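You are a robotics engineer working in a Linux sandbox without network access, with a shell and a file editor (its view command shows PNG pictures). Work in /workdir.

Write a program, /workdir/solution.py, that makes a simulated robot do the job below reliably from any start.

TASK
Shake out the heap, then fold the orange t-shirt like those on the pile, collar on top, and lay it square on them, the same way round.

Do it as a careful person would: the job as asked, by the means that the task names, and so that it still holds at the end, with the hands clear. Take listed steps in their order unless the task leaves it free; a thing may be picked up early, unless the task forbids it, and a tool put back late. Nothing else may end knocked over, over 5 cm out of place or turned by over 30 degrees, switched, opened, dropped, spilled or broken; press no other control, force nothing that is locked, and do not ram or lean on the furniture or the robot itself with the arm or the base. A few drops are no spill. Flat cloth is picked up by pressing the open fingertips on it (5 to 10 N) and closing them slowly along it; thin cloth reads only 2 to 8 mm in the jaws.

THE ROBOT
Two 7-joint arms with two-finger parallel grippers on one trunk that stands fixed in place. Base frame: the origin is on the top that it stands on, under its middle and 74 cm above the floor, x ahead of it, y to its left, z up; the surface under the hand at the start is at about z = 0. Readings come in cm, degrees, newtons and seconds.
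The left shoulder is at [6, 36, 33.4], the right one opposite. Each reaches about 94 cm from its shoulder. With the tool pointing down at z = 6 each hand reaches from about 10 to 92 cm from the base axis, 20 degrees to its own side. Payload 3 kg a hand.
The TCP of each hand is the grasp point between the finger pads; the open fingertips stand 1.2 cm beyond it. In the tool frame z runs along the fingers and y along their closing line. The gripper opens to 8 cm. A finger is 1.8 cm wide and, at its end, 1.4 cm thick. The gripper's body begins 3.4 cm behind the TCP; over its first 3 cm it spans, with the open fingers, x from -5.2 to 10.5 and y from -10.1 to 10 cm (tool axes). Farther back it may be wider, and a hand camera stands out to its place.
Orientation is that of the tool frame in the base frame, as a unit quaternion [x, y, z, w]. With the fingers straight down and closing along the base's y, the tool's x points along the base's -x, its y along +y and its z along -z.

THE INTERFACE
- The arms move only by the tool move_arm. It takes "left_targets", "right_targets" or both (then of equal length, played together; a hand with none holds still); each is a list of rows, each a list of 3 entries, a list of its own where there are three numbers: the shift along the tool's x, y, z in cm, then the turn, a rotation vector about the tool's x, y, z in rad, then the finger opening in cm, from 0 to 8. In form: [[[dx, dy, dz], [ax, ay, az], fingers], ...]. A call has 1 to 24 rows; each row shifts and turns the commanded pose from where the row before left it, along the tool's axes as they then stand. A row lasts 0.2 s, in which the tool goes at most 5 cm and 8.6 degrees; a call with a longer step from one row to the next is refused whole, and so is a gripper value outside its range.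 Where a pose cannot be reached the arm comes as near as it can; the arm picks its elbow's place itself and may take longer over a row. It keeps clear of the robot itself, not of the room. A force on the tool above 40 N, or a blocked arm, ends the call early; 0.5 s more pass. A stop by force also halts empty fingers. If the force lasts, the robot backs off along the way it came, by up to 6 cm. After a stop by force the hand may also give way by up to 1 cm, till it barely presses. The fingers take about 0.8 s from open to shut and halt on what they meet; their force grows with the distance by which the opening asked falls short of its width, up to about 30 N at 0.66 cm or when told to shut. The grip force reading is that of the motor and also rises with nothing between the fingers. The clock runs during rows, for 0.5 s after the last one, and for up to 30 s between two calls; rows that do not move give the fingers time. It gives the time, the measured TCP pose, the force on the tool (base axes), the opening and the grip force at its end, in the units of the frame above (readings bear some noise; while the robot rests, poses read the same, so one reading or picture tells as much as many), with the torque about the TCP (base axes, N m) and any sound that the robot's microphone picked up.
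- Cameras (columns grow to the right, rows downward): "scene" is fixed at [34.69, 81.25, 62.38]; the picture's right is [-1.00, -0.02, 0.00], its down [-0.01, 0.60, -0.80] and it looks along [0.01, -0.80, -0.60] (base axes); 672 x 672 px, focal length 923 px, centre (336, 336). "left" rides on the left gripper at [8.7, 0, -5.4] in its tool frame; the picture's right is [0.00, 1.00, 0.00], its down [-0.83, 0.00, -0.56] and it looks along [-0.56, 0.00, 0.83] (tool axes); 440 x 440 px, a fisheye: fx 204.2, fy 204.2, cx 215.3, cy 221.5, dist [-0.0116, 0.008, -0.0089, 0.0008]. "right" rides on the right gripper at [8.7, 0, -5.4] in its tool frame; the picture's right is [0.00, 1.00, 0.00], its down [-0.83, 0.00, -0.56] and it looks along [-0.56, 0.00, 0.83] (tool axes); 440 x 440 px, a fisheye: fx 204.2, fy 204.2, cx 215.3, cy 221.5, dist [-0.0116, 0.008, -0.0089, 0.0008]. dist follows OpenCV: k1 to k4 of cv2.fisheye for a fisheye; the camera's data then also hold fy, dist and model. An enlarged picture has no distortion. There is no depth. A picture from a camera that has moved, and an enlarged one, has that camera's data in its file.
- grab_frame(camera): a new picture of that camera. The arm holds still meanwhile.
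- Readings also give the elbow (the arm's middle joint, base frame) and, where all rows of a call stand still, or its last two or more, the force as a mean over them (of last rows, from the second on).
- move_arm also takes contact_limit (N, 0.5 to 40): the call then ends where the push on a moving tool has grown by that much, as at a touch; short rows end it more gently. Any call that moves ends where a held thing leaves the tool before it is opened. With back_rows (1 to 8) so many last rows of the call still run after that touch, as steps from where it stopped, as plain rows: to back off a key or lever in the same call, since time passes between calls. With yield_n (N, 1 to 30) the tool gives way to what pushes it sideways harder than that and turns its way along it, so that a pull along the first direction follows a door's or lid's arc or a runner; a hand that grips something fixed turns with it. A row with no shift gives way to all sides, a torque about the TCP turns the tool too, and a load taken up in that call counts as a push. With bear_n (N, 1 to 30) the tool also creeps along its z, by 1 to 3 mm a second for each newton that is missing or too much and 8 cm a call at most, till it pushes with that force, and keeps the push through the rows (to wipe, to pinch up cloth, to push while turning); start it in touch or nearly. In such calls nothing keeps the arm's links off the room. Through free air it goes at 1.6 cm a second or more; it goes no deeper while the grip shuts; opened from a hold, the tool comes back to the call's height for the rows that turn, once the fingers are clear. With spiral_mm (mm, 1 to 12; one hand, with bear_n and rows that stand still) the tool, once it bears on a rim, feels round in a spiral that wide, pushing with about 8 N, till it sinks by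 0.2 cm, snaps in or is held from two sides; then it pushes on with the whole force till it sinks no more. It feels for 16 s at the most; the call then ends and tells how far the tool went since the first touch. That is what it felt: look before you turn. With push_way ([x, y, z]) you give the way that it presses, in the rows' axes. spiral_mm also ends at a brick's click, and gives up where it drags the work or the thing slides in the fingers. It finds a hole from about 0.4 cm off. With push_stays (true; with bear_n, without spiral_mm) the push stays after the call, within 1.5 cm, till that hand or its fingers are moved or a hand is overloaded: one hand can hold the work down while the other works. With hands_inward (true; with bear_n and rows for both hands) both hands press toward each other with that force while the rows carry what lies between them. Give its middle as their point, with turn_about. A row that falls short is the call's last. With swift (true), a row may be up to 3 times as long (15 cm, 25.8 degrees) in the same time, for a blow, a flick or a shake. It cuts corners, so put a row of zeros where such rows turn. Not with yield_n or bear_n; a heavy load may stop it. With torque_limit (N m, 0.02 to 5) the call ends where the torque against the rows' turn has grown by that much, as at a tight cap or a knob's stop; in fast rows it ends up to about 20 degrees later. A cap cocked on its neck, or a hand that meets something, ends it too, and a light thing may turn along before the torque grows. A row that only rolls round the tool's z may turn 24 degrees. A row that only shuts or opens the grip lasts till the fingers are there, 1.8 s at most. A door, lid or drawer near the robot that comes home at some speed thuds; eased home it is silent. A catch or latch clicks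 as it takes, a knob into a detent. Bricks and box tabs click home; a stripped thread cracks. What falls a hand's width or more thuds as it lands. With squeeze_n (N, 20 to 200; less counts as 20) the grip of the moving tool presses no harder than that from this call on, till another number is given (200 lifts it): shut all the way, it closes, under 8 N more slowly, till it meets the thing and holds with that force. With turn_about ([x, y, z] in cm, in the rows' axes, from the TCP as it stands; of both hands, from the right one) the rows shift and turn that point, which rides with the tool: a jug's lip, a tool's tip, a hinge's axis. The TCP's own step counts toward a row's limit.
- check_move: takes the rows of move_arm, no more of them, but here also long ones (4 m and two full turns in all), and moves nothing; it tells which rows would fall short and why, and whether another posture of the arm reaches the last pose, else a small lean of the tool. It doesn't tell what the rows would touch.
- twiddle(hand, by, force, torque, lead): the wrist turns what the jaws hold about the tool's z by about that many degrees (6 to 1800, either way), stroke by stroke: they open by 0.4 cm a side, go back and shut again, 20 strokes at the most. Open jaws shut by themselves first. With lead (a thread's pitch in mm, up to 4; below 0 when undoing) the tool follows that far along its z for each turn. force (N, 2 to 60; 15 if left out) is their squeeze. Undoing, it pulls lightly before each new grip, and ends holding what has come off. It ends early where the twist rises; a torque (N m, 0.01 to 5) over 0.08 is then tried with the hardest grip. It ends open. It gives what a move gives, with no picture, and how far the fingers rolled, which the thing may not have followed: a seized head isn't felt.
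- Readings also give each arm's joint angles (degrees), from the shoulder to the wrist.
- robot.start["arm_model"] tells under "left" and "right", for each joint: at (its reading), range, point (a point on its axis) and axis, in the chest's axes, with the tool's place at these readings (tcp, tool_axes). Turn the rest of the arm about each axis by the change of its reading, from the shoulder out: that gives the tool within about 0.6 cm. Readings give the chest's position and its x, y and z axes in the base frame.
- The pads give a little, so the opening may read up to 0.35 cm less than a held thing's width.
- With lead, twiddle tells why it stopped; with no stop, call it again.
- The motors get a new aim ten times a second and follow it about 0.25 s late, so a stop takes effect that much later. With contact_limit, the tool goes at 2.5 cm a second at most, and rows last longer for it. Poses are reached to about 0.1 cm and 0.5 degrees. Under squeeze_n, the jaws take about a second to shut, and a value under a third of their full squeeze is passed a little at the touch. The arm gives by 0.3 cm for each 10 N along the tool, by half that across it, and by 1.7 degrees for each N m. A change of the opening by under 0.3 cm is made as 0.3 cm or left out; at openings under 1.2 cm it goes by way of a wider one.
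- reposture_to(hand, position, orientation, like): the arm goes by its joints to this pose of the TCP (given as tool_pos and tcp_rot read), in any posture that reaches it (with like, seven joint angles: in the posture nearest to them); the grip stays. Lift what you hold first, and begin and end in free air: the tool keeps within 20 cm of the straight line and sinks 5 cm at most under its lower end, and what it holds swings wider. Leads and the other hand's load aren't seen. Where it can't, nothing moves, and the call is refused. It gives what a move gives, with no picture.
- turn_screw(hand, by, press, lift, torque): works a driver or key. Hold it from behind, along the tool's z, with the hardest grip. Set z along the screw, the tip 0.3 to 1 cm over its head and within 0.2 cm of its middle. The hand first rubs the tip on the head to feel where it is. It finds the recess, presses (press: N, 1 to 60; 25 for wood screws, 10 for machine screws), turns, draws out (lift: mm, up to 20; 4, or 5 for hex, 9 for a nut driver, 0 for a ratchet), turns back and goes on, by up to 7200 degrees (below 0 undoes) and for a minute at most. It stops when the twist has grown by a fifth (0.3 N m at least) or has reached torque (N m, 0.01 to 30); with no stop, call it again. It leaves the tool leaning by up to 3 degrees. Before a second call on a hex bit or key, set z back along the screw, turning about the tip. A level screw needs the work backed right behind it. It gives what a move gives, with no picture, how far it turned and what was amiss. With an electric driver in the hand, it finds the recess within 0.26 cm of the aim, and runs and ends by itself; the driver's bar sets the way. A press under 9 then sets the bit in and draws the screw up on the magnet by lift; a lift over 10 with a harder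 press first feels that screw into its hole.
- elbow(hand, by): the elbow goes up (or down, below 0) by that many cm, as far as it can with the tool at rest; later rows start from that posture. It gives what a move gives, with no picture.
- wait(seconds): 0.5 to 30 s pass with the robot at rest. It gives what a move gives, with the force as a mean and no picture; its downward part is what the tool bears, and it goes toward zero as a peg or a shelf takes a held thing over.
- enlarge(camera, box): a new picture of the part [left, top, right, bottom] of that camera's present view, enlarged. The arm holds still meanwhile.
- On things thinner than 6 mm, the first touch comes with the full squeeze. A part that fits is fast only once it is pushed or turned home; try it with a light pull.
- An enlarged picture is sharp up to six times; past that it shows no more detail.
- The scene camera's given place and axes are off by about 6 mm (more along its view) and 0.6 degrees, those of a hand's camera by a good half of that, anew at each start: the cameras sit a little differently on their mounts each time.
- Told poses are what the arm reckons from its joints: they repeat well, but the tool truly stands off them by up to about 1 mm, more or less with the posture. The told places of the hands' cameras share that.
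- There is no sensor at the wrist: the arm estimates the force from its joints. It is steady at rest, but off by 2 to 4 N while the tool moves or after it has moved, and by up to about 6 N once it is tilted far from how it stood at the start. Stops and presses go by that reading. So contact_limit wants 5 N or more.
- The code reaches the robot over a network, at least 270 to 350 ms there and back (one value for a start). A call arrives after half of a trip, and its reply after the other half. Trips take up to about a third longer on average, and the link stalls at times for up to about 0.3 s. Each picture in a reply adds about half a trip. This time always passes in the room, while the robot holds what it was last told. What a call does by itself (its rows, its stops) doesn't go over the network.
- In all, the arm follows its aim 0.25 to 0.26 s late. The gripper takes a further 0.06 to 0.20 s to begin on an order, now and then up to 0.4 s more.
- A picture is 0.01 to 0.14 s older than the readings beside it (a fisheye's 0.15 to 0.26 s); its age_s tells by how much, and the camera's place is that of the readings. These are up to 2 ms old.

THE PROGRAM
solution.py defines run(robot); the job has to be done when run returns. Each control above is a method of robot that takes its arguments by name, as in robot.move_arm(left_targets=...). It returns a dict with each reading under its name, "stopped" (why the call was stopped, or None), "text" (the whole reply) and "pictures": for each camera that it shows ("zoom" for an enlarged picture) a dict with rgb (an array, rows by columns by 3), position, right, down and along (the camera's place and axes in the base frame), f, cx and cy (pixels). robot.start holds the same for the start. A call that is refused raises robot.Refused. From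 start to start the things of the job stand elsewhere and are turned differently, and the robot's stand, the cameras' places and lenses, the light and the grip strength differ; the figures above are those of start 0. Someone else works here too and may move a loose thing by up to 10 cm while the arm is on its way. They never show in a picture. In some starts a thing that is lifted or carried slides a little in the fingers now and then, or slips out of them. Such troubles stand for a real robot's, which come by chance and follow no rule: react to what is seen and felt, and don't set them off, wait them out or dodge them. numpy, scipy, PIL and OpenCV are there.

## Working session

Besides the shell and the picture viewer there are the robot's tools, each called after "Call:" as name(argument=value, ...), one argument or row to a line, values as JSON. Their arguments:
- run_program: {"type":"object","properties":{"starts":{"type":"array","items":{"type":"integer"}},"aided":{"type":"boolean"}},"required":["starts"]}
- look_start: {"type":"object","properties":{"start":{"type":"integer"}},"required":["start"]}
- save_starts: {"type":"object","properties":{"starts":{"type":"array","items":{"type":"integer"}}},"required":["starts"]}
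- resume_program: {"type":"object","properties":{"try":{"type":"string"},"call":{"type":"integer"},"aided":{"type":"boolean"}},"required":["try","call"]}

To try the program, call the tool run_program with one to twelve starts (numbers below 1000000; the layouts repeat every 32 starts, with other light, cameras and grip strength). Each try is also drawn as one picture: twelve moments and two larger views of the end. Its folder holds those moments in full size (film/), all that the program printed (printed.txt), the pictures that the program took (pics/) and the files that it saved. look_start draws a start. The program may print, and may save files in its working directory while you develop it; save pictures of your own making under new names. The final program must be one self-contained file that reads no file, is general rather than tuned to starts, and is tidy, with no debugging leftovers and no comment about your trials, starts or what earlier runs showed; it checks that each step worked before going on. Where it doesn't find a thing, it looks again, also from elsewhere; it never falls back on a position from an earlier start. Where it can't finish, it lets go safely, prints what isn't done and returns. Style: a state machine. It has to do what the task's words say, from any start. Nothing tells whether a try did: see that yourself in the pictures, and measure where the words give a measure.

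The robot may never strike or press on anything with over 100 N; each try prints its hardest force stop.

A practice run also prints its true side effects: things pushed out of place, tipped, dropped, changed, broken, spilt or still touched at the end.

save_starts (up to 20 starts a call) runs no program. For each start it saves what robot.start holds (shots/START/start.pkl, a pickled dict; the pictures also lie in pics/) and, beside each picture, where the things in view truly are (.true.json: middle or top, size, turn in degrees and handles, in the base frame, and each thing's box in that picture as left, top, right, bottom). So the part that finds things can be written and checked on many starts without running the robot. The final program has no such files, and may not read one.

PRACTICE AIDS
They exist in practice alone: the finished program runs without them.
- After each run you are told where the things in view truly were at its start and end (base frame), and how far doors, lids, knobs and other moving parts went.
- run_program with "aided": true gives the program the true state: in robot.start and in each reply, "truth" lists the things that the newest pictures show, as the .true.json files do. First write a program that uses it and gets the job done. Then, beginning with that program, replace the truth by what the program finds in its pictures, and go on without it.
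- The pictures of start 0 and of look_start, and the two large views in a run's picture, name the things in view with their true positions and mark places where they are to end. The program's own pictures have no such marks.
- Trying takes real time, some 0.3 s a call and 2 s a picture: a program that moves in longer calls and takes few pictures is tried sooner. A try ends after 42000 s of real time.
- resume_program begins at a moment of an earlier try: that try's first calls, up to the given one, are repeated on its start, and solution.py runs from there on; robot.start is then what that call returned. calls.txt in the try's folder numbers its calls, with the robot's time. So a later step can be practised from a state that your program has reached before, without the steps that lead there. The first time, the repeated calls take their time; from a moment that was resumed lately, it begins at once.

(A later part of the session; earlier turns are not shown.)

```bash
cd /workdir; cat src/a_base.py; sed -n 1,400p src/c_motion.py
```

```text
"""Shake out the orange t-shirt, fold it, and lay it on the pile of folded shirts.

Lengths are in cm, angles in degrees, places in the robot's base frame.
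"""
from contextlib import suppress
from dataclasses import dataclass, field, replace
from functools import reduce
from itertools import permutations, product, takewhile

import cv2
import numpy as np
from scipy import ndimage
from scipy.spatial.distance import cdist
from scipy.spatial.transform import Rotation

HANDS = ("left", "right")
SIDE = {"left": 1, "right": -1}
OTHER = {"left": "right", "right": "left"}

# The shirt lying flat: distances from its middle line, and down from the collar's points.
SHIRT_LENGTH = 43.0
SHIRT_HALF_WIDTH = 15.6
SLEEVE_SPAN = 48.0
CUFF_DOWN, CUFF_ASIDE = 13.5, 22.2
ARMPIT_DOWN = 21.0

PILE_HEIGHT = 4.2
POT_HEIGHT = 10.0
RAILING_HEIGHT = 33.0


class Trouble(Exception):
    """A step did not work out; the shirt has to be looked at again."""


def vec(*values):
    return np.array(values, float)


def unit(v):
    return np.asarray(v, float) / (np.linalg.norm(v, axis=-1, keepdims=True) + 1e-9)


def square_to(way, v):
    """The part of v that is at right angles to this unit vector."""
    return v - way * np.sum(v * way, -1, keepdims=True)


def heading(angle):
    return vec(np.cos(np.radians(angle)), np.sin(np.radians(angle)))


def bearing(v):
    return float(np.degrees(np.arctan2(v[1], v[0])))


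def left_of(v):
    return vec(-v[1], v[0])


def leftward(v):
    """This direction or its opposite, whichever points to the robot's left."""
    return v if v[1] >= 0 else -v


def wrapped(angle, period=360.0):
    return (angle + period / 2) % period - period / 2


def at(xy, z):
    return vec(xy[0], xy[1], z)


# ---------------------------------------------------------------- moving

UPPER_ARM, FOREARM = 32.7, 39.3
FOREARM_KINK = 12.0     # between the forearm's own axis and the line from elbow to wrist
WRIST_BEHIND_TCP = 20.7
WRIST_OFFSET = 8.8
# The gripper, its camera and the wrist as balls in the tool frame: x, y, z, radius. The first four lie on its axis.
HAND_BALLS = np.array(
    [(0, 0, 0, -2), (0, 0, -6.9, 3.3), (0, 0, -14, 5.2), (0, 0, -WRIST_BEHIND_TCP, 5.5), (0, 0, -25, 5)]
    + [(0, y, -6.9, 3.3) for y in (-7, -3.5, 3.5, 7)]
    + [(0, y, z, 1.2) for y in (-9.1, 9.1) for z in (-4.7, -9.2)]
    + [(8.5, 0, -5.6, 2.2), (5, 0, -8, 1.8), (-3.1, 0, -5.6, 2.2), (5, 0, -13.5, 4)], float)
# The forearm as balls: share of the way from its end to the elbow, offset toward the other arm, radius.
FOREARM_BALLS = np.array([(1, 0, 7), (0.65, 0, 6), (0.33, 5, 5), (0, 8, 5.2), (0, 0, 6)])
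BALL_RADII = np.r_[HAND_BALLS[:, 3], FOREARM_BALLS[:, 2]]
# How far apart the balls of the two arms have to stay. The robot itself keeps each forearm's end off the other hand.
BALLS_APART = BALL_RADII[:, None] + BALL_RADII + 1.0
BALLS_APART[-1, :4] = BALLS_APART[:4, -1] = 17.0
# The ways the wrist may lean away from upright, in degrees toward x and toward y.
LEANS = np.array([(a, b) for a in range(-55, 56, 5) for b in range(-55, 56, 5) if np.hypot(a, b) <= 56], float)
LEAN_CHANGE_COSTS = (cdist(LEANS, LEANS) / 9) ** 2
IMPOSSIBLE = 1000.0


def tilt(lean):
    return Rotation.from_rotvec(np.asarray(lean) @ [[0, 1, 0], [-1, 0, 0]], degrees=True).as_matrix()


def upright(yaw):
    """Tool axes for fingers pointing down; at yaw 0 they close along y, the camera toward the robot."""
    c, s = heading(yaw)
    return np.array([[-c, -s, 0], [-s, c, 0], [0, 0, -1]])


def attitude(yaw, lean):
    return tilt(lean) @ upright(yaw)


TILTS = tilt(LEANS)


def lean_allowance(axes, gap):
    """The shift that lets leaning jaws start as high as upright ones, and press their way down to the same place."""
    drop = float(np.abs(axes[2]) @ [0.9, gap / 2 + 1.4, 1.2]) - 1.2
    up = -axes[:, 2]
    return at(up[:2] * (1.2 + (0.55 + drop) / up[2]), drop)


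@dataclass
class Aim:
    """Where a hand is to be. It leans as asked if there is room.

    With exact, it is about to pinch: its fingertips are to meet the cloth where those of upright jaws would.
    """
    place: np.ndarray
    yaw: float
    gap: float
    lean: tuple = (0.0, 0.0)
    exact: bool = False

    def to(self, place, **changes):
        return replace(self, place=np.asarray(place, float), **{"exact": False, **changes})

    def part_way(self, goal, share):
        return replace(goal, place=self.place + share * (goal.place - self.place),
                       yaw=self.yaw + share * (goal.yaw - self.yaw),
                       gap=self.gap + share * (goal.gap - self.gap),
                       exact=goal.exact and (self.exact or share == 1))


@dataclass
class Room:
    """What the hands have to keep clear of. Until they are seen, the bounds lie close."""
    shoulders: dict
    wall: float = 48.0
    left: float = 52.0
    right: float = -58.0
    pile: Box = None
    pots: list = field(default_factory=list)

    def clearance(self, points):
        x, y, z = np.moveaxis(points, -1, 0)
        gaps = [z, self.wall - x, y - self.right, np.maximum(self.left - y, z - RAILING_HEIGHT),
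                np.hypot(x, y) - 5.5]
        gaps += [np.maximum(np.hypot(x - s[0], y - s[1]), z - s[2]) - 10.0 for s in self.shoulders.values()]
        gaps += [np.maximum(np.hypot(x - p[0], y - p[1]) - 6.5, z - POT_HEIGHT) for p in self.pots]
        if self.pile:
            beyond = np.abs(self.pile.local(points)) - vec(self.pile.length, self.pile.width) / 2
            gaps.append(np.maximum(np.maximum(beyond[..., 0], beyond[..., 1]) - 1.0, z - PILE_HEIGHT))
        return reduce(np.minimum, gaps)

    def arm(self, hand, place, axes):
        """For one or many attitudes of a hand, with the elbow up: the centres of the arm's balls,
        how far the arm is stretched, and how far the wrist is bent down."""
        shoulder, fingers = self.shoulders[hand], axes[..., 2]
        wrist = place - WRIST_BEHIND_TCP * fingers
        offset = homeward = unit(square_to(fingers, shoulder - wrist))
        for _ in range(2):
            end = wrist + WRIST_OFFSET * offset
            stretch = np.linalg.norm(end - shoulder, axis=-1, keepdims=True)
            out = (end - shoulder) / stretch
            up = unit(square_to(out, vec(0, 0, 1)))
            dip = np.arccos(np.clip((FOREARM ** 2 + stretch ** 2 - UPPER_ARM ** 2) / (2 * FOREARM * stretch), -1, 1))
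            to_elbow, along = (np.sin(a) * up - np.cos(a) * out for a in (dip, dip + np.radians(FOREARM_KINK)))
            slant = square_to(fingers, along)
            bend = np.sum(slant * homeward, -1, keepdims=True)
            offset = unit(slant + (np.abs(bend) - bend + 0.1) * homeward)
        ways = np.stack([FOREARM * to_elbow, SIDE[hand] * np.cross(offset, fingers)], -2)
        balls = np.concatenate([place + HAND_BALLS[:, :3] @ np.swapaxes(axes, -1, -2),
                                (wrist + WRIST_OFFSET * offset)[..., None, :] + FOREARM_BALLS[:, :2] @ ways], -2)
        return balls, stretch[..., 0], np.degrees(np.arctan2(bend[..., 0], -np.sum(along * fingers, -1)))

    def strain(self, hand, step, other_axes=None):
        """For each lean of a hand, how bad it is at this step: too close to things, or near the arm's limits.

        While the other hand's axes are not settled, this one only goes half the way to make room for it.
        """
        aim, other, settled = step[hand], step[OTHER[hand]], other_axes is not None
        axes = TILTS @ upright(aim.yaw)
        balls, stretch, bend = self.arm(hand, aim.place, axes)
        other_balls = self.arm(OTHER[hand], other.place, other_axes if settled else attitude(other.yaw, other.lean))[0]
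        apart = cdist(balls.reshape(-1, 3), other_balls).reshape(len(LEANS), *BALLS_APART.shape)
        apart = (apart - BALLS_APART).min((1, 2))
        room = np.minimum((self.clearance(balls) - BALL_RADII).min(1), apart if settled else np.inf)
        out = (aim.place - WRIST_BEHIND_TCP * axes[..., 2] - self.shoulders[hand])[:, :2]
        twist = SIDE[hand] * (aim.yaw - np.degrees(np.arctan2(out[:, 1], out[:, 0])))
        slope = np.degrees(np.abs(np.arcsin(axes[:, 2, 1]) - np.arcsin(attitude(aim.yaw, aim.lean)[2, 1])))

        def over(value, limit, scale):
            return (np.maximum(value - limit, 0) / scale) ** 2

        cost = ((np.linalg.norm(LEANS - aim.lean, axis=1) / 20) ** 2 + over(-room, -1.6, 0.4)
                + over(-stretch, -28, 2.0) + over(stretch, 66.5, 0.8)
                + over(-np.linalg.norm(out, axis=1), -24, 2.5) + over(-bend, -28, 10.0)
                + over(np.abs(twist + 45), 140, 6.0) + aim.exact * over(slope, 0, 3.0) + over(-apart, -1.6, 6.0))
        return cost + IMPOSSIBLE * ((room < 0.3) | (stretch < 22.5) | (stretch > 70.3) | (np.abs(twist + 45) > 162))

    def effort(self, steps):
        """How hard these steps would be, the hands leaning as suits them best."""
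        totals = []
        for step in steps:
            axes, costs = {}, {}
            for hand in ("left", "right", "left"):
                cost = self.strain(hand, step, axes.get(OTHER[hand]))
                costs[hand], axes[hand] = cost.min(), attitude(step[hand].yaw, LEANS[cost.argmin()])
            totals.append(sum(costs.values()))
            if totals[-1] >= IMPOSSIBLE:
                break
        return max(totals) + 0.3 * np.mean(totals)


def smoothest_leans(costs, first_lean):
    """The run of leans with the least cost and change, and the worst cost on the way."""
    total = costs[0] + (np.linalg.norm(LEANS - first_lean, axis=1) / 9) ** 2
    came_from = []
    for cost in costs[1:]:
        options = LEAN_CHANGE_COSTS + total
        came_from.append(options.argmin(1))
        total = options[np.arange(len(LEANS)), came_from[-1]] + cost
    chosen = [total.argmin()]
    for back in reversed(came_from):
        chosen.insert(0, back[chosen[0]])
    return LEANS[chosen], max(cost[k] for cost, k in zip(costs, chosen))


class Arms:
    """Moves both hands along steps given in the base frame, and takes their pictures."""

    def __init__(self, robot):
        self.robot = robot
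        self.readings = start = robot.start
        chest, chest_axes = np.array(start["chest position"]), np.array(start["chest axes"])
        self.room = Room({h: chest + np.array(start["arm_model"][h]["point"][1]) @ chest_axes for h in HANDS})
        self.aims = {h: Aim(self.place(h), 0.0, 8.0) for h in HANDS}
        self.adopt_readings()
        self.mounts = {h: self.in_tool_frame(h, start["pictures"][h]) for h in HANDS}

    def place(self, hand):
        return np.array(self.readings[f"{hand}_tool_pos"])

    def axes(self, hand):
        return Rotation.from_quat(self.readings[f"{hand}_tcp_rot"]).as_matrix()

    def gap(self, hand):
        return self.readings[f"{hand}_finger_gap"]

    def lean(self, hand):
        up = -self.axes(hand)[:, 2]
        return unit(up[:2]) * np.degrees(np.arccos(np.clip(up[2], -1, 1)))

    def adopt_readings(self):
        """Takes the measured poses as the present aims."""
        for hand, aim in self.aims.items():
            turn = attitude(aim.yaw, self.lean(hand)).T @ self.axes(hand)
            self.aims[hand] = aim.to(self.place(hand), yaw=aim.yaw - bearing(turn[:, 0]))

    def in_tool_frame(self, hand, picture):
        mount = {key: value for key, value in picture.items() if key != "rgb"}
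        mount["position"] = self.axes(hand).T @ (picture["position"] - self.place(hand))
        mount.update({key: self.axes(hand).T @ picture[key] for key in ("right", "down", "along")})
        return mount

    def camera(self, hand):
        camera = dict(self.mounts[hand])
        camera.update({key: self.axes(hand) @ camera[key] for key in ("position", "right", "down", "along")})
        camera["position"] = camera["position"] + self.place(hand)
        return camera

    def picture(self, hand, places=None):
        """The hand camera's whole picture, or an enlargement that holds these places."""
        if places is not None:
            u, v = project(self.camera(hand), places)
            half = max(np.ptp(u), np.ptp(v)) / 2 + 4
            column, row = (u.min() + u.max()) / 2, (v.min() + v.max()) / 2
            box = np.round([column - half, row - half, column + half, row + half]).astype(int)
            if box.min() >= 0 and box.max() <= 440 and half < 150:
                return self.robot.enlarge(camera=hand, box=box.tolist())["pictures"]["zoom"]
        return self.robot.grab_frame(camera=hand)["pictures"][hand]

    def track(self, steps, speed):
        """Cuts the steps into rows. A step may give a number of rows under "rows"."""
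        last, rows = dict(self.aims), []
        for step in steps:
            goal = {hand: step.get(hand, last[hand]) for hand in HANDS}
            need = max(max(np.linalg.norm(goal[h].place - last[h].place) / speed,
                           abs(goal[h].yaw - last[h].yaw) / 12) for h in HANDS)
            count = max(step.get("rows", 1), int(np.ceil(need - 1e-6)))
            rows += [{h: last[h].part_way(goal[h], (k + 1) / count) for h in HANDS} for k in range(count)]
            last = goal
        return rows

    def leans_for(self, hand, rows, other_axes):
        """One hand's tool axes for each row, and the worst cost on the way."""
        costs = [self.room.strain(hand, row, other_axes and other_axes[k]) for k, row in enumerate(rows)]
        # A hand that starts in a tight spot must still be able to leave it.
        for row, cost in zip(rows, costs):
            if cost.min() < IMPOSSIBLE or np.linalg.norm(row[hand].place - self.place(hand)) > 6:
                break
            cost -= IMPOSSIBLE
        leans, worst = smoothest_leans(costs, self.lean(hand))
        return [attitude(row[hand].yaw, lean) for row, lean in zip(rows, leans)], worst

    def plan(self, rows, hands):
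        """Tool axes for each row of the moving hands, so that they keep clear of the room and each other."""
        for order in permutations(hands):
            axes, worst = {h: [self.axes(h)] * len(rows) for h in HANDS if h not in hands}, {}
            for hand in order + order[:-1]:
                axes[hand], worst[hand] = self.leans_for(hand, rows, axes.get(OTHER[hand]))
            if max(worst.values()) < IMPOSSIBLE:
                return axes
        raise Trouble(f"the {max(worst, key=worst.get)} hand has no room for its next move")

    def move(self, steps, speed=4.6, keep_lean=False, **options):
        """Goes through the steps, each a dict of hand to Aim; speed is in cm a row."""
        hands = [hand for hand in HANDS if any(hand in step for step in steps)]
        rows = self.track(steps, speed)
        axes = {h: [self.axes(h)] * len(rows) for h in hands} if keep_lean else self.plan(rows, hands)
        poses = {h: [(self.place(h), self.axes(h), None)] for h in hands}
        for k, row in enumerate(rows):
            row.update({h: row[h].to(row[h].place + lean_allowance(axes[h][k], row[h].gap))
                        for h in hands if row[h].exact})
            turns = {h: Rotation.from_matrix(poses[h][-1][1].T @ axes[h][k]).as_rotvec() for h in hands}
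            parts = max(1, int(np.ceil(max(np.linalg.norm(turn) for turn in turns.values()) / np.radians(8.4))))
            for hand in hands:
                place, start_axes, _ = poses[hand][-1]
                poses[hand] += [(place + share * (row[hand].place - place),
                                 start_axes @ Rotation.from_rotvec(share * turns[hand]).as_matrix(), row[hand].gap)
                                for share in np.arange(1, parts + 1) / parts]
        self.aims.update({hand: rows[-1][hand] for hand in hands})
        self.send(poses, options)
        short = max(np.linalg.norm(self.place(h) - self.aims[h].place) for h in hands)
        if "bear_n" in options or short > 1.5:
            self.adopt_readings()
        if short > 2.5 and "bear_n" not in options:
            raise Trouble("a hand did not get to its place")

    def send(self, poses, options):
        count = len(next(iter(poses.values()))) - 1
        for part in np.array_split(np.arange(count), -(-count // 24)):
            targets = {f"{hand}_targets": [
                [(run[k][1].T @ (run[k + 1][0] - run[k][0])).tolist(),
                 Rotation.from_matrix(run[k][1].T @ run[k + 1][1]).as_rotvec().tolist(), float(run[k + 1][2])]
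                for k in part] for hand, run in poses.items()}
            try:
                self.readings = self.robot.move_arm(**targets, **options)
                reason = self.readings["stopped"]
            except self.robot.Refused as refusal:
                reason = str(refusal)
            if reason:
                self.adopt_readings()
                raise Trouble(reason)

    def raise_elbows(self):
        """Brings an arm that has wandered into a twisted posture back, its elbow up."""
        for hand in HANDS:
            shoulder = self.room.shoulders[hand]
            axis = unit(self.room.arm(hand, self.place(hand), self.axes(hand))[0][-1] - shoulder)
            elbow = np.array(self.readings[f"{hand}_elbow"]) - shoulder
            spoke = elbow - axis * (elbow @ axis)
            sunk = np.linalg.norm(spoke) * np.sqrt(1 - axis[2] ** 2) - spoke[2]
            joints = np.array(self.readings[f"{hand}_joint angles"])
            try:
                if abs(joints[2]) > 60 and abs(joints[1]) < 30 and self.place(hand)[2] > 30:
                    joints[[0, 2, 4]] = -SIDE[hand] * bearing(axis), 0, 0
                    self.readings = self.robot.reposture_to(hand=hand, position=self.place(hand).tolist(),
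                                                            orientation=self.readings[f"{hand}_tcp_rot"],
                                                            like=joints.tolist())
                elif sunk > 1.3:
                    self.readings = self.robot.elbow(hand=hand, by=float(sunk))
            except self.robot.Refused:
                pass

    def pinch(self, grips, drift=None, force=7.0):
        """Comes down open on the cloth, presses, and closes along it. Gives the thickness in each pair of jaws.

        drift shifts a hand while it closes, so that one finger moves less than the other.
        """
        self.move([{**{h: grip.to(grip.place + [0, 0, height], exact=height < 2) for h, grip in grips.items()},
                    "rows": rows} for height, rows in ((4.5, 1), (1.4, 1), (0, 2))])
        pressed = {h: self.aims[h] for h in grips}
        closing = [{h: replace(aim, gap=0.0) for h, aim in pressed.items()}]
        if drift:
            closing = [{**{h: aim.to(aim.place + at(share * drift[h], rise), gap=aim.gap * (1 - share))
                           for h, aim in pressed.items()}, "rows": rows}
                       for share, rise, rows in ((0.7, 0, 4), (1, 0.5, 2))]
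        try:
            self.move([{**pressed, "rows": 7}, *closing], keep_lean=True, bear_n=force)
        except Trouble:
            if max(self.gap(hand) for hand in grips) > 1.3:
                raise
        return {hand: self.gap(hand) for hand in grips}
```

```bash
cd /workdir; sed -n 1,300p src/d_task.py
```

```text
# ---------------------------------------------------------------- the job

PRESS_HEIGHT = 2.3
EDGE_BITE = 1.0         # how far inside an edge the open jaws are centred
EDGE_DRIFT = 1.6        # their shift while closing, which keeps the finger on the cloth still
PILE_RIM = 0.7          # the lower shirts stand out of the top one by this much
TIME_FOR_FRESH_STARTS = 650.0
TIME_LIMIT = 1000.0
SWIFT_LAY = False
SHAKE_BY_HEM = True


def closing_along(way):
    """The yaw at which the fingers close along this direction."""
    return bearing(way) - 90


def turns_of(yaws):
    """Every way round that the hands can be turned with their fingers closing along the same lines."""
    choices = [[wrapped(yaw, 180) + half_turn for half_turn in (-180, 0, 180)] for yaw in yaws.values()]
    return [dict(zip(yaws, choice)) for choice in product(*choices)]


def pair(x, y, z, span, yaws):
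    """A step with the closed hands side by side, span apart."""
    return {h: Aim(vec(x, y + SIDE[h] * span / 2, z), yaws[h], 0.0) for h in HANDS}


def arc(starts, ends, count, rise=0.75):
    """Steps that swing held cloth over a fold line, from the start aims to the end aims."""
    steps = []
    for angle in np.pi * np.arange(1, count + 1) / count:
        step = {}
        for hand, end in ends.items():
            chord = end.place - starts[hand].place
            place = starts[hand].place + chord * (1 - np.cos(angle)) / 2
            step[hand] = end.to(place + [0, 0, rise * np.linalg.norm(chord) / 2 * np.sin(angle)])
        steps.append(step)
    return steps


class Job:
    """The state machine: each state is a method that returns the next state's name.

    Every state that handles the shirt is followed by one that looks at the outcome and chooses the next.
    """
    LOOKING_STATES = ("survey", "inspect", "inspect_sides", "inspect_packet", "check")

    def __init__(self, robot):
        self.arms = Arms(robot)
        self.room = self.arms.room
        self.table_colours = {hand: PlanView(robot.start["pictures"][hand], 0, (22, 48, -10, 50)).table_colour
                              for hand in HANDS}
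        self.start_picture = robot.start["pictures"]["right"]
        self.shirt_near = vec(38, 28)
        self.shirt = self.ends = self.hem = self.spread = self.packet = self.handle = self.side = None
        self.history = []       # the steps carried out since the shirt was last hung up by one corner
        self.trail = []         # the way that the hands have come with the cloth
        self.last_look = "survey"
        self.troubles = 0
        self.left_to_do = "the shirt is not shaken out, folded or laid on the pile"

    # ------------------------------------------------------------ looking

    def view(self, hand, picture, height, box=None):
        box = box or (2, self.room.wall - 0.5, self.room.right + 0.5, self.room.left - 0.5)
        return PlanView(picture, height, box, self.table_colours[hand])

    def lookout(self, over):
        return Aim(vec(np.clip(over[0] + 4, 34, self.room.wall - 13), over[1], 38), 0.0, 8.0, (10.0, 0.0))

    def out_of_the_way(self, hand, ys):
        """Where a hand waits while the other one works at these distances to the left."""
        y = SIDE[hand] * max(np.max(SIDE[hand] * np.asarray(ys)) + 29, 20)
        return self.lookout((32, np.clip(y, self.room.right + 14, self.room.left - 4)))

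    def go_look(self, hand, over):
        """Takes one camera over a place, and the other hand out of its way."""
        y = np.clip(over[1], self.room.right + 16, self.room.left - 14)
        goal = {hand: self.lookout((over[0], y)), OTHER[hand]: self.out_of_the_way(OTHER[hand], y)}
        if any(np.linalg.norm(goal[h].place - self.arms.place(h)) > 3 or abs(self.arms.aims[h].yaw) > 5
               for h in HANDS):
            self.travel(goal)

    def travel(self, goal):
        """Moves empty hands through the air; when their ways cross, one after the other."""
        self.arms.raise_elbows()
        here = self.arms.aims
        clear = {h: here[h].to(at(here[h].place, max(here[h].place[2], 13))) for h in HANDS}
        over = {h: aim.to(at(aim.place, max(aim.place[2], 13))) for h, aim in goal.items()}
        routes = [[clear, over]]
        routes += [[clear, {first: over[first]}, over] for first in HANDS]
        routes += [[clear, {first: over[first].to(over[first].place + [0, 14 * SIDE[first], 8])},
                    {OTHER[first]: over[OTHER[first]]}, over] for first in HANDS]
        least = self.room.effort([clear, over])
        efforts = []
        for route in routes:
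            efforts.append(self.room.effort(self.arms.track(route, 8.0)[1:]))
            if efforts[-1] < least + 6:
                break
        self.arms.move(routes[int(np.argmin(efforts))])
        self.arms.raise_elbows()

    def orange_things(self, hand, picture, height):
        view = self.view(hand, picture, height)
        shapes = view.blobs(view.orange() | view.yellow(), 60)
        return [shape for shape in shapes
                if shape.area > 220 or all(np.linalg.norm(shape.centre - pot) > 9 for pot in self.room.pots)]

    def find_shirt(self, height=0.6):
        """The shirt's outline, seen from straight above."""
        places = [self.shirt_near, vec(36, 30), vec(36, 0), vec(36, -32), vec(56, 10)]
        centred = False
        while places:
            over = places.pop(0)
            hand = "left" if over[1] > -12 else "right"
            self.go_look(hand, over)
            shapes = self.orange_things(hand, self.arms.picture(hand), height)
            if not shapes:
                continue
            self.shirt_near = shapes[0].centre
            if not centred and np.linalg.norm(self.lookout(self.shirt_near).place - self.arms.place(hand)) > 7:
                places.insert(0, self.shirt_near)
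                centred = True
                continue
            rim = shapes[0].outline[::8]
            rim = rim + 2.5 * (rim - self.shirt_near) / np.linalg.norm(rim - self.shirt_near, axis=1)[:, None]
            picture = self.arms.picture(hand, np.c_[rim, np.full(len(rim), height)])
            self.shirt = (self.orange_things(hand, picture, height) or shapes)[0]
            return self.shirt
        raise Trouble("the orange shirt is nowhere to be seen")

    def find_pile(self):
        """Measures the pile and notes the pots beside it."""
        known = [self.room.pile.centre] if self.room.pile else []
        for over in known + [vec(34, -32), vec(50, -40), vec(30, -15), vec(36, 20)]:
            hand = "right" if over[1] < 10 else "left"
            self.go_look(hand, over)
            picture = self.arms.picture(hand)
            pile = find_pile(self.view(hand, picture, PILE_HEIGHT - 0.2))
            if pile:
                self.room.pile = pile
                tops = self.view(hand, picture, POT_HEIGHT - 2)
                self.room.pots = [shape.centre for shape in tops.blobs(tops.orange(), 50)
                                  if shape.area < 220 and shape.centre[1] < pile.centre[1]]
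                return pile
        raise Trouble("the pile is nowhere to be seen")

    def pile_edge(self, near=0.0, far=200.0):
        """How far to the left the pile reaches between these distances from the robot."""
        pile = self.room.pile
        side = np.array([pile.place(a * pile.length, b * pile.width)
                         for a in np.linspace(-0.52, 0.52, 15) for b in np.linspace(-0.5, 0.56, 9)])
        return max(side[(side[:, 0] > near) & (side[:, 0] < far), 1], default=-60.0)

    def fold_line(self, side, down):
        """How far from the middle a side is folded. The lower half is a little narrower, to stay hidden."""
        narrowing = np.interp(down, [CUFF_DOWN, SHIRT_LENGTH], [0.1, 0.55]) + 0.3 * (side == "right")
        return self.room.pile.width / 2 - narrowing

    def lowest_grip(self):
        """How far down the shirt its sides are taken: over the turned-back hem, and clear of the wall."""
        length = self.spread.length
        return min(length - max(2.5, (SHIRT_LENGTH - length) / 2), self.room.wall - 7 - self.spread.top[0])

    def edge(self, side, ideal, first, last):
        """Of the points between first and last that lie about farthest out on a side, the one nearest to ideal.

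        All are distances down from the collar; the point comes as its distances down and out.
        """
        down, aside = self.spread.local(self.shirt.outline)
        aside = np.where((down > first) & (down < last), SIDE[side] * aside, -100)
        index = np.argmin(np.abs(down - ideal) - 0.5 * aside + 100 * (aside < aside.max() - 3))
        return down[index], aside[index]

    def cuff(self, side, down=CUFF_DOWN):
        return self.edge(side, down, 0, ARMPIT_DOWN)

    def overhangs(self, side, cuff_down=CUFF_DOWN):
        """Where to take the sleeve's part and the hem's part of a side, if they lie well beyond the fold line."""
        lowest = self.lowest_grip()
        points = [self.cuff(side, cuff_down), self.edge(side, lowest, ARMPIT_DOWN + 3, lowest + 0.3)]
        return [(down, aside) for down, aside in points if aside > self.fold_line(side, down) + 2.0]

    # ------------------------------------------------------------ handling

    def with_idle_hand(self, plan):
        """A plan (a list of steps) completed by a waiting place for the hand that it doesn't use."""
        idle = {OTHER[h]: self.out_of_the_way(OTHER[h], [step[h].place[1] for step in plan])
                for h in plan[0] if OTHER[h] not in plan[0]}
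        return [{**step, **idle} for step in plan]

    def easiest(self, plans, drawbacks=None):
        """The plan that strains the arms least; after trouble, the runners-up get their turn."""
        efforts = np.array([self.room.effort(self.with_idle_hand(plan)) for plan in plans])
        if not plans or efforts.min() >= IMPOSSIBLE:
            raise Trouble("the hands have no room to take the shirt there")
        efforts += [sum(abs(aim.yaw) for aim in plan[0].values()) / 200 for plan in plans]
        efforts += drawbacks or 0
        good = [index for index in np.argsort(efforts) if efforts[index] < efforts.min() + 10 + 20 * self.troubles]
        return plans[good[self.troubles % len(good)]]

    def take(self, plan, **options):
        """Pinches the cloth at a plan's first step, and makes sure that every hand has some."""
        self.travel(self.with_idle_hand(plan)[0])
        gaps = self.arms.pinch(plan[0], **options)
        if min(gaps.values()) < 0.08:
            raise Trouble("a pinch came up empty")
        self.trail = [{h: self.arms.aims[h].to(self.arms.place(h) + [0, 0, 1]) for h in plan[0]}]

    def carry(self, steps, slack=1.5, **options):
        """Moves with the cloth held, to within slack of the last step, and makes sure that it is still held."""
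        hands = list(self.trail[0])
        self.trail += [{h: step[h] for h in hands} for step in steps]
        try:
            self.arms.move(steps, **options)
        except Trouble:
            if any(np.linalg.norm(self.arms.place(h) - steps[-1][h].place) > slack for h in hands):
                raise
        if any(self.arms.gap(hand) < 0.05 for hand in hands):
            raise Trouble("the cloth slipped out of the fingers")

    def let_go(self, hands, opening=3.0):
        """Opens the hands, and draws them back along their fingers."""
        arms, self.trail = self.arms, []
        arms.move([{**{h: arms.aims[h].to(arms.place(h) - back * arms.axes(h)[:, 2], gap=opening) for h in hands},
                    "rows": rows} for back, rows in ((0.2, 3), (0.6, 2), (9, 3))], keep_lean=True)

    def shake(self):
        held = {hand: self.arms.aims[hand] for hand in self.trail[0]}
        jerks = [{h: aim.to(aim.place - [0, 0, dip]) for h, aim in held.items()} for dip in (9, 9, 0, 0) * 2]
        self.arms.move(jerks, speed=12.0, keep_lean=True, swift=True)

    def start_afresh(self, handle):
        """Has the shirt hung up again by the corner near this place."""
        self.handle = handle
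        self.left_to_do = "the shirt is not folded or laid on the pile"
        return "hang"

    # ------------------------------------------------------------ states: shaking out

    def survey(self):
        """Finds the walls, the table's edge and the pile."""
        self.arms.move([{h: aim.to(at(aim.place, 38)) for h, aim in self.arms.aims.items()}], keep_lean=True)
        x, y, _ = self.start_picture["position"]
        self.room.wall = table_end(self.view("right", self.start_picture, 0, (x - 5, 110, y - 15, y + 15)),
                                   0, 1) or self.room.wall
        self.go_look("right", (32, -30))
        left, right = (self.arms.picture(hand) for hand in HANDS)
        self.room.wall = table_end(self.view("right", right, 0, (25, 110, -22, 8)), 0, 1) or self.room.wall
        self.room.left = table_end(self.view("left", left, 0, (16, 45, 20, 100)), 1, 1) or self.room.left
        self.room.right = -100.0
        beyond_pile = self.find_pile().corners()[:, 1].min() - 3
        self.room.right = table_end(self.view("right", right, 0, (14, 45, -100, beyond_pile)), 1, -1) or -60.0
        shapes = self.orange_things("left", left, 3.0)
        if shapes:
            self.shirt_near = shapes[0].centre
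        return "inspect"

    def inspect(self):
        """Looks how the shirt lies, and chooses what brings it nearer to lying open."""
        shirt = self.find_shirt()
        if not self.history:
            return "hang"
        self.hem = next((hem for hem in find_hems(shirt) if hem.error < 5.0), None)
        if self.hem:
            return "turn_over"
        self.ends = far_ends(shirt) if self.history[-1] == "hang" else next_ends(shirt)
        if np.linalg.norm(self.ends[0] - self.ends[1]) > 30 and self.history.count("shake_open") < 4:
            return "shake_open"
        return self.start_afresh(far_ends(shirt)[0])

    def hang(self):
        """Lifts the shirt by one corner, shakes it, and draws it out along the table."""
        x, end = min(38.0, self.room.wall - 14), max(-18.0, self.pile_edge(24, 48) + 6)
        corners = flaps(self.shirt)
        if self.handle is not None:
            corners.sort(key=lambda flap: np.linalg.norm(flap[0] - self.handle))
        plans, drawbacks = [], []
        for rank, (corner, along, inward) in enumerate(corners[:3]):
            grip = corner + 2.3 * along + 1.3 * inward
            height = PRESS_HEIGHT + 1.0 * bool(self.history) + PILE_HEIGHT * self.room.pile.covers(grip)
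            above = np.maximum(grip + 8 * unit(self.shirt.centre - corner), [32, -100])
            turn = wrapped(90 - bearing(self.shirt.centre - corner))
            for hand, share in product(HANDS, (1, 0)):
                for yaws in turns_of({hand: closing_along(along)}):
                    first, last = yaws[hand], yaws[hand] + share * turn
                    plans.append([{hand: Aim(at(grip, height), first, 3.0, tuple(-15 * inward), exact=True)},
                                  {hand: Aim(at(grip, 22), first, 0.0)}, {hand: Aim(at(above, 55), last, 0.0)},
                                  {hand: Aim(vec(x, end + 36, 57), last, 0.0)}, {hand: Aim(vec(x, end, 3), last, 0.0)}])
                    drawbacks.append(30 * rank + 6 * (1 - share))
        plan = self.easiest(plans, drawbacks)
        hanging, drawn_out = plan[-2:]
        self.take(plan)
        self.history, self.handle = [], None
        self.carry(plan[1:-1])
        self.shake()
        self.carry([{h: aim.to(aim.place + [0, 2, -12]) for h, aim in hanging.items()},
                    {h: aim.to(aim.place + [0, 2, 6]) for h, aim in drawn_out.items()}, drawn_out])
```

```bash
cd /workdir; sed -n 300,600p src/d_task.py
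```

```text
                    {h: aim.to(aim.place + [0, 2, 6]) for h, aim in drawn_out.items()}, drawn_out])
        self.let_go(drawn_out)
        self.shirt_near = vec(x, end + 22)
        return "inspect"

    def shake_open(self):
        """Holds the shirt up by two ends, shakes it open, and lays it down away from the robot."""
        ends = dict(zip(HANDS, self.ends))
        inward = {h: self.shirt.inward(ends[h]) for h in HANDS}
        grips = {h: ends[h] + 2.4 * inward[h] for h in HANDS}
        span = min(np.linalg.norm(grips["left"] - grips["right"]) + 0.5, SLEEVE_SPAN - 3)
        turns = {h: wrapped(-SIDE[h] * 90 - bearing(inward[h])) for h in HANDS}
        y = max(0.0, self.pile_edge() + 19)
        far = min(60.0, self.room.wall - 11)

        def plan_for(yaws, share, near):
            after = {h: yaws[h] + share * turns[h] for h in HANDS}
            lay = [(max(near + 5, 32), 50), (near, 35), (far, max(near + 33 - far, 7)), (far, 7)]
            return ([{h: Aim(at(grips[h], PRESS_HEIGHT), yaws[h], 4.0, exact=True) for h in HANDS}]
                    + [pair(x, y, z, span, after) for x, z in lay])

        choices = list(product(turns_of({h: bearing(inward[h]) for h in HANDS}), (1, 0.4), (0, 3, 6)))
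        plan = self.easiest([plan_for(yaws, share, np.clip(far - 24, 18, 31) + more) for yaws, share, more in choices],
                            [20 * (1 - share) + 3 * more for _, share, more in choices])
        self.take(plan)
        self.carry([{h: aim.to(at(aim.place, 20), gap=0.0) for h, aim in plan[0].items()}, plan[1]])
        self.shake()
        self.carry(plan[2:])
        self.let_go(HANDS)
        self.shirt_near = vec((plan[2]["left"].place[0] + far) / 2 + 2, y)
        return "inspect"

    def turn_over(self):
        """Shakes the shirt by the hem's corners, and spreads it back up with the collar toward the robot."""
        up, across = self.hem.up, leftward(left_of(self.hem.up))
        inward = {h: unit(up - SIDE[h] * across) for h in HANDS}
        grips = {}
        for hand in HANDS:
            ideal = self.hem.middle + SIDE[hand] * self.hem.width / 2 * across
            corner = self.shirt.outline[np.argmin(np.linalg.norm(self.shirt.outline - ideal, axis=1))]
            grips[hand] = corner + 1.3 * inward[hand]
        span = np.linalg.norm(grips["left"] - grips["right"]) - EDGE_DRIFT
        turn = wrapped(90 - bearing(across))
        hang, far = self.hem.length - 2.5, min(self.room.wall - 7.5, 60)

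        def plan_for(yaws, near):
            after = {h: yaws[h] + turn for h in HANDS}
            y = max(0.0, self.pile_edge() + 19, self.pile_edge(near + 10, near + 26) + 26)
            # The collar swings in, and touches down gently while the hands are already drawing away.
            swing = [(18, 12), (18, 8), (0, 3), (4.4, 1.5), (8.4, -1), (12, -4.2)]
            if SWIFT_LAY:
                swing = [(18, 12), (18, 8), (0, 3), (0, 2.5), (7.5, -0.5), (14, -6)]
            lay = [(near + x, hang + z) for x, z in swing]
            # What there is no room for is turned back at the hem.
            spare = max(near + hang + 0.8 - far, 0)
            lay += [(far, 2.6 + spare), (far - max(spare - 3, 0), 2.6)]
            return ([{h: Aim(at(grips[h], PRESS_HEIGHT), yaws[h], 3.5, exact=True) for h in HANDS}]
                    + [pair(x, y, z, span, after) for x, z in lay])

        nearest = max(9.0, far - hang - 6.8)
        choices = list(product(turns_of({h: closing_along(inward[h]) for h in HANDS}), (0, 1.5, 3, 5, 8)))
        plan = self.easiest([plan_for(yaws, nearest + more) for yaws, more in choices],
                            [5 * more for _, more in choices])
        self.take(plan, drift={h: EDGE_DRIFT * inward[h] for h in HANDS})
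        self.carry([{h: self.arms.aims[h].to(at(self.arms.place(h)[:2] + 6 * up, 22), gap=0.0) for h in HANDS},
                    plan[1]])
        if SHAKE_BY_HEM:
            self.shake()
        self.carry([plan[2], {**plan[2], "rows": 2}])
        if SWIFT_LAY:
            self.carry(plan[3:], speed=9.5, swift=True)
        else:
            self.carry(plan[3:], speed=4.8)
        self.let_go(HANDS)
        self.spread = Spread(np.mean([plan[3][h].place[:2] for h in HANDS], 0) + [3, 0], vec(1, 0))
        self.shirt_near = self.spread.place(SHIRT_LENGTH / 2, 0)
        self.left_to_do = "the shirt is not folded or laid on the pile"
        return "inspect_sides"

    # ------------------------------------------------------------ states: folding

    def inspect_sides(self):
        """Looks at the shirt lying back up, and chooses whether to lay it anew, to smooth it, or what to fold."""
        since_laid = list(takewhile(lambda step: step != "turn_over", self.history[::-1]))
        folds = {side: since_laid.count(f"fold_side {side}") for side in HANDS}
        shirt = self.find_shirt(0.6 + 0.15 * sum(map(bool, folds.values())))
        reach = {side: self.fold_line(side, SHIRT_LENGTH) if folds[side] else SHIRT_HALF_WIDTH - 0.5 for side in HANDS}
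        self.spread = spread = fit_spread(shirt, self.spread, (reach["left"] - reach["right"]) / 2)
        self.shirt_near = spread.place(spread.length / 2, 0)
        if shows_print(shirt) and not since_laid:
            return self.start_afresh(spread.place(CUFF_DOWN, CUFF_ASIDE))
        if spread.length < 30 or abs(bearing(spread.down)) > 20 or self.troubles > 3:
            return self.start_afresh(spread.place(CUFF_DOWN, -CUFF_ASIDE))
        if not since_laid:
            shortest = min(self.cuff(side)[1] for side in HANDS)
            if not (spread.collar_shows and shortest > SHIRT_HALF_WIDTH + 1) and self.history.count("turn_over") < 3:
                length = min(spread.length, self.room.wall - 6 - spread.top[0])
                self.hem = Hem(spread.place(length, 0), -spread.down, 2 * SHIRT_HALF_WIDTH, length=length + 2)
                return "turn_over"
            if shortest < CUFF_ASIDE - 1 and not self.troubles:
                return "draw_sleeves"
        for self.side in HANDS:
            if self.overhangs(self.side) and folds[self.side] < 3:
                return "fold_side"
        return "fold_hem"

    def edge_plans(self, moves, height):
        """Plans for hands that each take a point of a side's edge to a new distance from the middle."""
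        place = self.spread.place
        return [[{h: Aim(at(place(down, SIDE[side] * (aside - EDGE_BITE)), PRESS_HEIGHT), yaws[h], 3.5, exact=True)
                  for h, (side, down, aside, _) in moves.items()},
                 {h: Aim(at(place(down, SIDE[side] * goal), height), yaws[h], 0.0)
                  for h, (side, down, _, goal) in moves.items()}]
                for yaws in turns_of(dict.fromkeys(moves, bearing(self.spread.down)))]

    def draw_sleeves(self):
        """Takes both cuffs, and draws them apart until the cloth between them is taut."""
        cuffs = {side: self.cuff(side) for side in HANDS}
        plan = self.easiest(self.edge_plans({h: (h, down, aside, max(aside, CUFF_ASIDE + 0.5) - EDGE_BITE - EDGE_DRIFT)
                                             for h, (down, aside) in cuffs.items()}, 2.6))
        self.take(plan, drift={h: -EDGE_DRIFT * SIDE[h] * left_of(self.spread.down) for h in HANDS})
        self.carry([{h: self.arms.aims[h].to(at(self.arms.place(h), 2.6), gap=0.0) for h in HANDS}], keep_lean=True)
        with suppress(Trouble):
            self.arms.move(plan[1:], speed=0.45, keep_lean=True, contact_limit=6)
        self.let_go(HANDS)
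        return "inspect_sides"

    def fold_side(self):
        """Folds what lies beyond one side's fold line onto the back, one hand at the cuff and one at the hem."""
        plans, drawbacks = [], []
        for higher in (0, 2.5):
            moves = []
            for down, aside in self.overhangs(self.side, CUFF_DOWN - higher):
                line, held = self.fold_line(self.side, down), aside - EDGE_BITE - EDGE_DRIFT
                moves.append((self.side, down, aside, min(2 * line - held, line - 3)))
            for hands in [("left",), ("right",), *permutations(HANDS)][:2 * len(moves)]:
                for plan in self.edge_plans(dict(zip(hands, moves)), 2.6 if self.side == "left" else 3.0):
                    plans.append(plan)
                    drawbacks.append(2 * higher + 60 * (len(moves) - len(hands)))
        plan = self.easiest(plans, drawbacks)
        self.take(plan, drift=dict.fromkeys(plan[0], -EDGE_DRIFT * SIDE[self.side] * left_of(self.spread.down)))
        self.carry(arc(self.arms.aims, plan[1], 8))
        self.let_go(plan[0])
        return "inspect_sides"

    def fold_hem(self):
        """Takes the strip by its two folded edges near the hem, and folds the lower half up over the back."""
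        spread = self.spread
        outward = {h: SIDE[h] * left_of(spread.down) for h in HANDS}

        def drifts(yaw):
            closing = heading(yaw + 90)
            return {h: -closing * np.sign(closing @ outward[h]) for h in HANDS}

        def plan_for(yaws, down):
            edges = {h: self.edge(h, down, down - 1, down + 1)[1] for h in HANDS}
            drift = drifts(yaws["left"])
            end_down = 2 * self.room.pile.length + 7.6 - down
            end_aside = min(sum(edges.values()), self.room.pile.width) / 2 - 1.4
            return [{h: Aim(at(spread.place(down - drift[h] @ spread.down, SIDE[h] * (edges[h] - 1.0)), 2.7), yaws[h],
                            3.5, tuple(10 * outward[h]), exact=True) for h in HANDS},
                    {h: Aim(at(spread.place(end_down, SIDE[h] * end_aside), 4.2), yaws[h], 0.0,
                            tuple(10 * outward[h] + 15 * spread.down)) for h in HANDS}]

        lowest = min(spread.length - 2.8, self.room.wall - 7.5 - spread.top[0])
        choices = [(yaws, less) for skew, less in product((-42, 42, -28, 28), (0, 1.5, 3))
                   for yaws in turns_of(dict.fromkeys(HANDS, bearing(spread.down) + skew))]
        plan = self.easiest([plan_for(yaws, lowest - less) for yaws, less in choices],
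                            [3 * less for _, less in choices])
        self.take(plan, drift=drifts(plan[0]["left"].yaw))
        self.carry(arc(self.arms.aims, plan[1], 14), speed=4.0)
        self.let_go(HANDS, 2.5)
        self.shirt_near = spread.place(self.room.pile.length / 2, 0)
        self.left_to_do = "the shirt is folded but not laid on the pile"
        return "inspect_packet"

    # ------------------------------------------------------------ states: laying it on the pile

    def inspect_packet(self):
        """Measures the pile once more, and the folded shirt lying face down."""
        with suppress(Trouble):
            self.find_pile()
        pile, shirt = self.room.pile, self.find_shirt(1.3)
        self.packet = packet = box_around(shirt, -self.spread.down)
        if pile.covers(packet.centre):
            return "check"
        if packet.length > 30 and self.history.count("fold_hem") < 3:
            return "inspect_sides"
        if (abs(packet.length - pile.length - PILE_RIM) < 3.5 and abs(packet.width - pile.width) < 4
                and packet.excess(shirt.outline) < 4 and self.troubles <= 3):
            return "stack"
        return self.start_afresh(packet.place(packet.length / 2, packet.width / 2))

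    def stack(self):
        """Lifts the folded shirt by its fold, and lays it on the pile collar first, which turns its front up."""
        packet, pile = self.packet, self.room.pile
        floor = PILE_HEIGHT * pile.covers(packet.centre)
        span, hang, splay = np.clip(packet.width - 3, 13.4, 15), packet.length - 0.5, 8
        fold, across = packet.place(1.6 - packet.length / 2, 0), leftward(left_of(packet.forward))
        turn = wrapped(bearing(pile.forward) - bearing(packet.forward), 180)

        def over_pile(ahead, z, yaws):
            places = {h: pile.place(ahead - pile.length / 2, SIDE[h] * (span / 2 + 0.2)) for h in HANDS}
            reach = np.linalg.norm(places["left"] - self.room.shoulders["left"][:2])
            cramped = max(places["left"][0] - self.room.wall + 8, places["right"][0] - self.room.wall + 8,
                          1.3 * (reach - 88), 0)
            return {h: Aim(at(places[h] - cramped * pile.forward, PILE_HEIGHT + z), yaws[h] + turn, 0.0,
                           tuple(splay * SIDE[h] * left_of(pile.forward))) for h in HANDS}

        def plan_for(yaws, early):
            grips = {h: Aim(at(fold + SIDE[h] * span / 2 * across, floor + 2.8), yaws[h], 6.0,
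                            tuple(splay * SIDE[h] * across - (5 if floor else 10) * packet.forward), exact=True)
                     for h in HANDS}
            lift = [{h: aim.to(at(aim.place[:2] + back * packet.forward + 0.2 * SIDE[h] * across, z), gap=0.0,
                               lean=tuple(splay * SIDE[h] * across)) for h, aim in grips.items()}
                    for back, z in ((4, floor + 10), (9, floor + 19), (6, PILE_HEIGHT + hang + 3))]
            lay = [(hang + 2.5, hang + 3), (hang + 1.5, hang + 0.3), (hang - 2.5, hang - 2.2), (hang - 9, hang - 9),
                   (6.2 + early, 5.6 + early), (3.4 + early, 3.2 + early)]
            return [grips] + lift + [over_pile(ahead, z, yaws) for ahead, z in lay]

        choices = list(product(turns_of(dict.fromkeys(HANDS, closing_along(packet.forward))), (0, 1.3, 2.6, 4)))
        plan = self.easiest([plan_for(*choice) for choice in choices], [5 * early for _, early in choices])
        self.take(plan, drift=dict.fromkeys(HANDS, 2.6 * packet.forward), force=9.0)
        self.carry(plan[1:5], speed=4.0)
        self.carry(plan[5:], slack=4.0, speed=3.0)
        self.shirt_near, self.last_look = pile.centre, "check"
        self.let_go(HANDS, 3.5)
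        return "check"

    def check(self):
        """Compares the laid shirt with the pile under it."""
        pile = self.room.pile
        shirt = self.find_shirt(PILE_HEIGHT + 1.8)
        self.packet = laid = box_around(shirt, pile.forward)
        sizes = vec(laid.length - pile.length, laid.width - pile.width) - PILE_RIM
        edges = np.abs(pile.local(laid.centre)) + np.abs(sizes) / 2
        askew = abs(wrapped(bearing(laid.forward) - bearing(pile.forward)))
        neat = shows_print(shirt) and np.abs(sizes).max() < 2.5 and laid.excess(shirt.outline) < 1.5
        if neat and edges.max() < 2.3 and askew < 8:
            self.left_to_do = None
            return "done"
        self.left_to_do = "the shirt does not lie neat and square on the pile"
        if neat and self.history.count("stack") < 3:
            return "stack"
        if self.arms.readings["time_s"] > TIME_FOR_FRESH_STARTS:
            return "done"
        return self.start_afresh(laid.place(laid.length / 2, -laid.width / 2))

    # ------------------------------------------------------------ states: trouble

    def recover(self):
        """Takes whatever is still held back the way it came, lets go, and has the shirt looked at again."""
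        trail, self.trail = self.trail, []
        if trail and any(self.arms.gap(hand) > 0.05 for hand in trail[0]):
            reached = np.argmin([sum(np.linalg.norm(aim.place - self.arms.place(h)) for h, aim in step.items())
                                 for step in trail])
            self.arms.move(trail[max(reached - 1, 0)::-1])
        busy = [hand for hand in HANDS if self.arms.gap(hand) < 2.5 or self.arms.place(hand)[2] < 10]
        if busy:
            self.arms.move([{h: self.arms.aims[h].to(self.arms.place(h) + [0, 0, 1]) for h in busy}], keep_lean=True)
            self.let_go(busy)
        return self.last_look

    def give_up(self):
        """Opens the hands where they are and lifts them clear."""
        for hand in HANDS:
            with suppress(Trouble):
                self.let_go([hand])
        return "done"

    def run(self, state="survey"):
        while state != "done":
            if state in self.LOOKING_STATES:
                self.last_look = state
                if self.troubles > 12 or (self.arms.readings["time_s"] > TIME_LIMIT and state != "check"):
                    state = "give_up"
            try:
                following = getattr(self, state)()
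                if state not in self.LOOKING_STATES and state != "recover":
                    self.history.append(f"{state} {self.side}" if state == "fold_side" else state)
                    self.troubles = 0
            except Trouble as trouble:
                print(f"{state}: {trouble}")
                self.troubles += 1
                following = "recover" if self.troubles <= 14 else "give_up"
            state = following
        print(f"Not done: {self.left_to_do}." if self.left_to_do else "The shirt lies folded on the pile.")


def run(robot):
    Job(robot).run()
```

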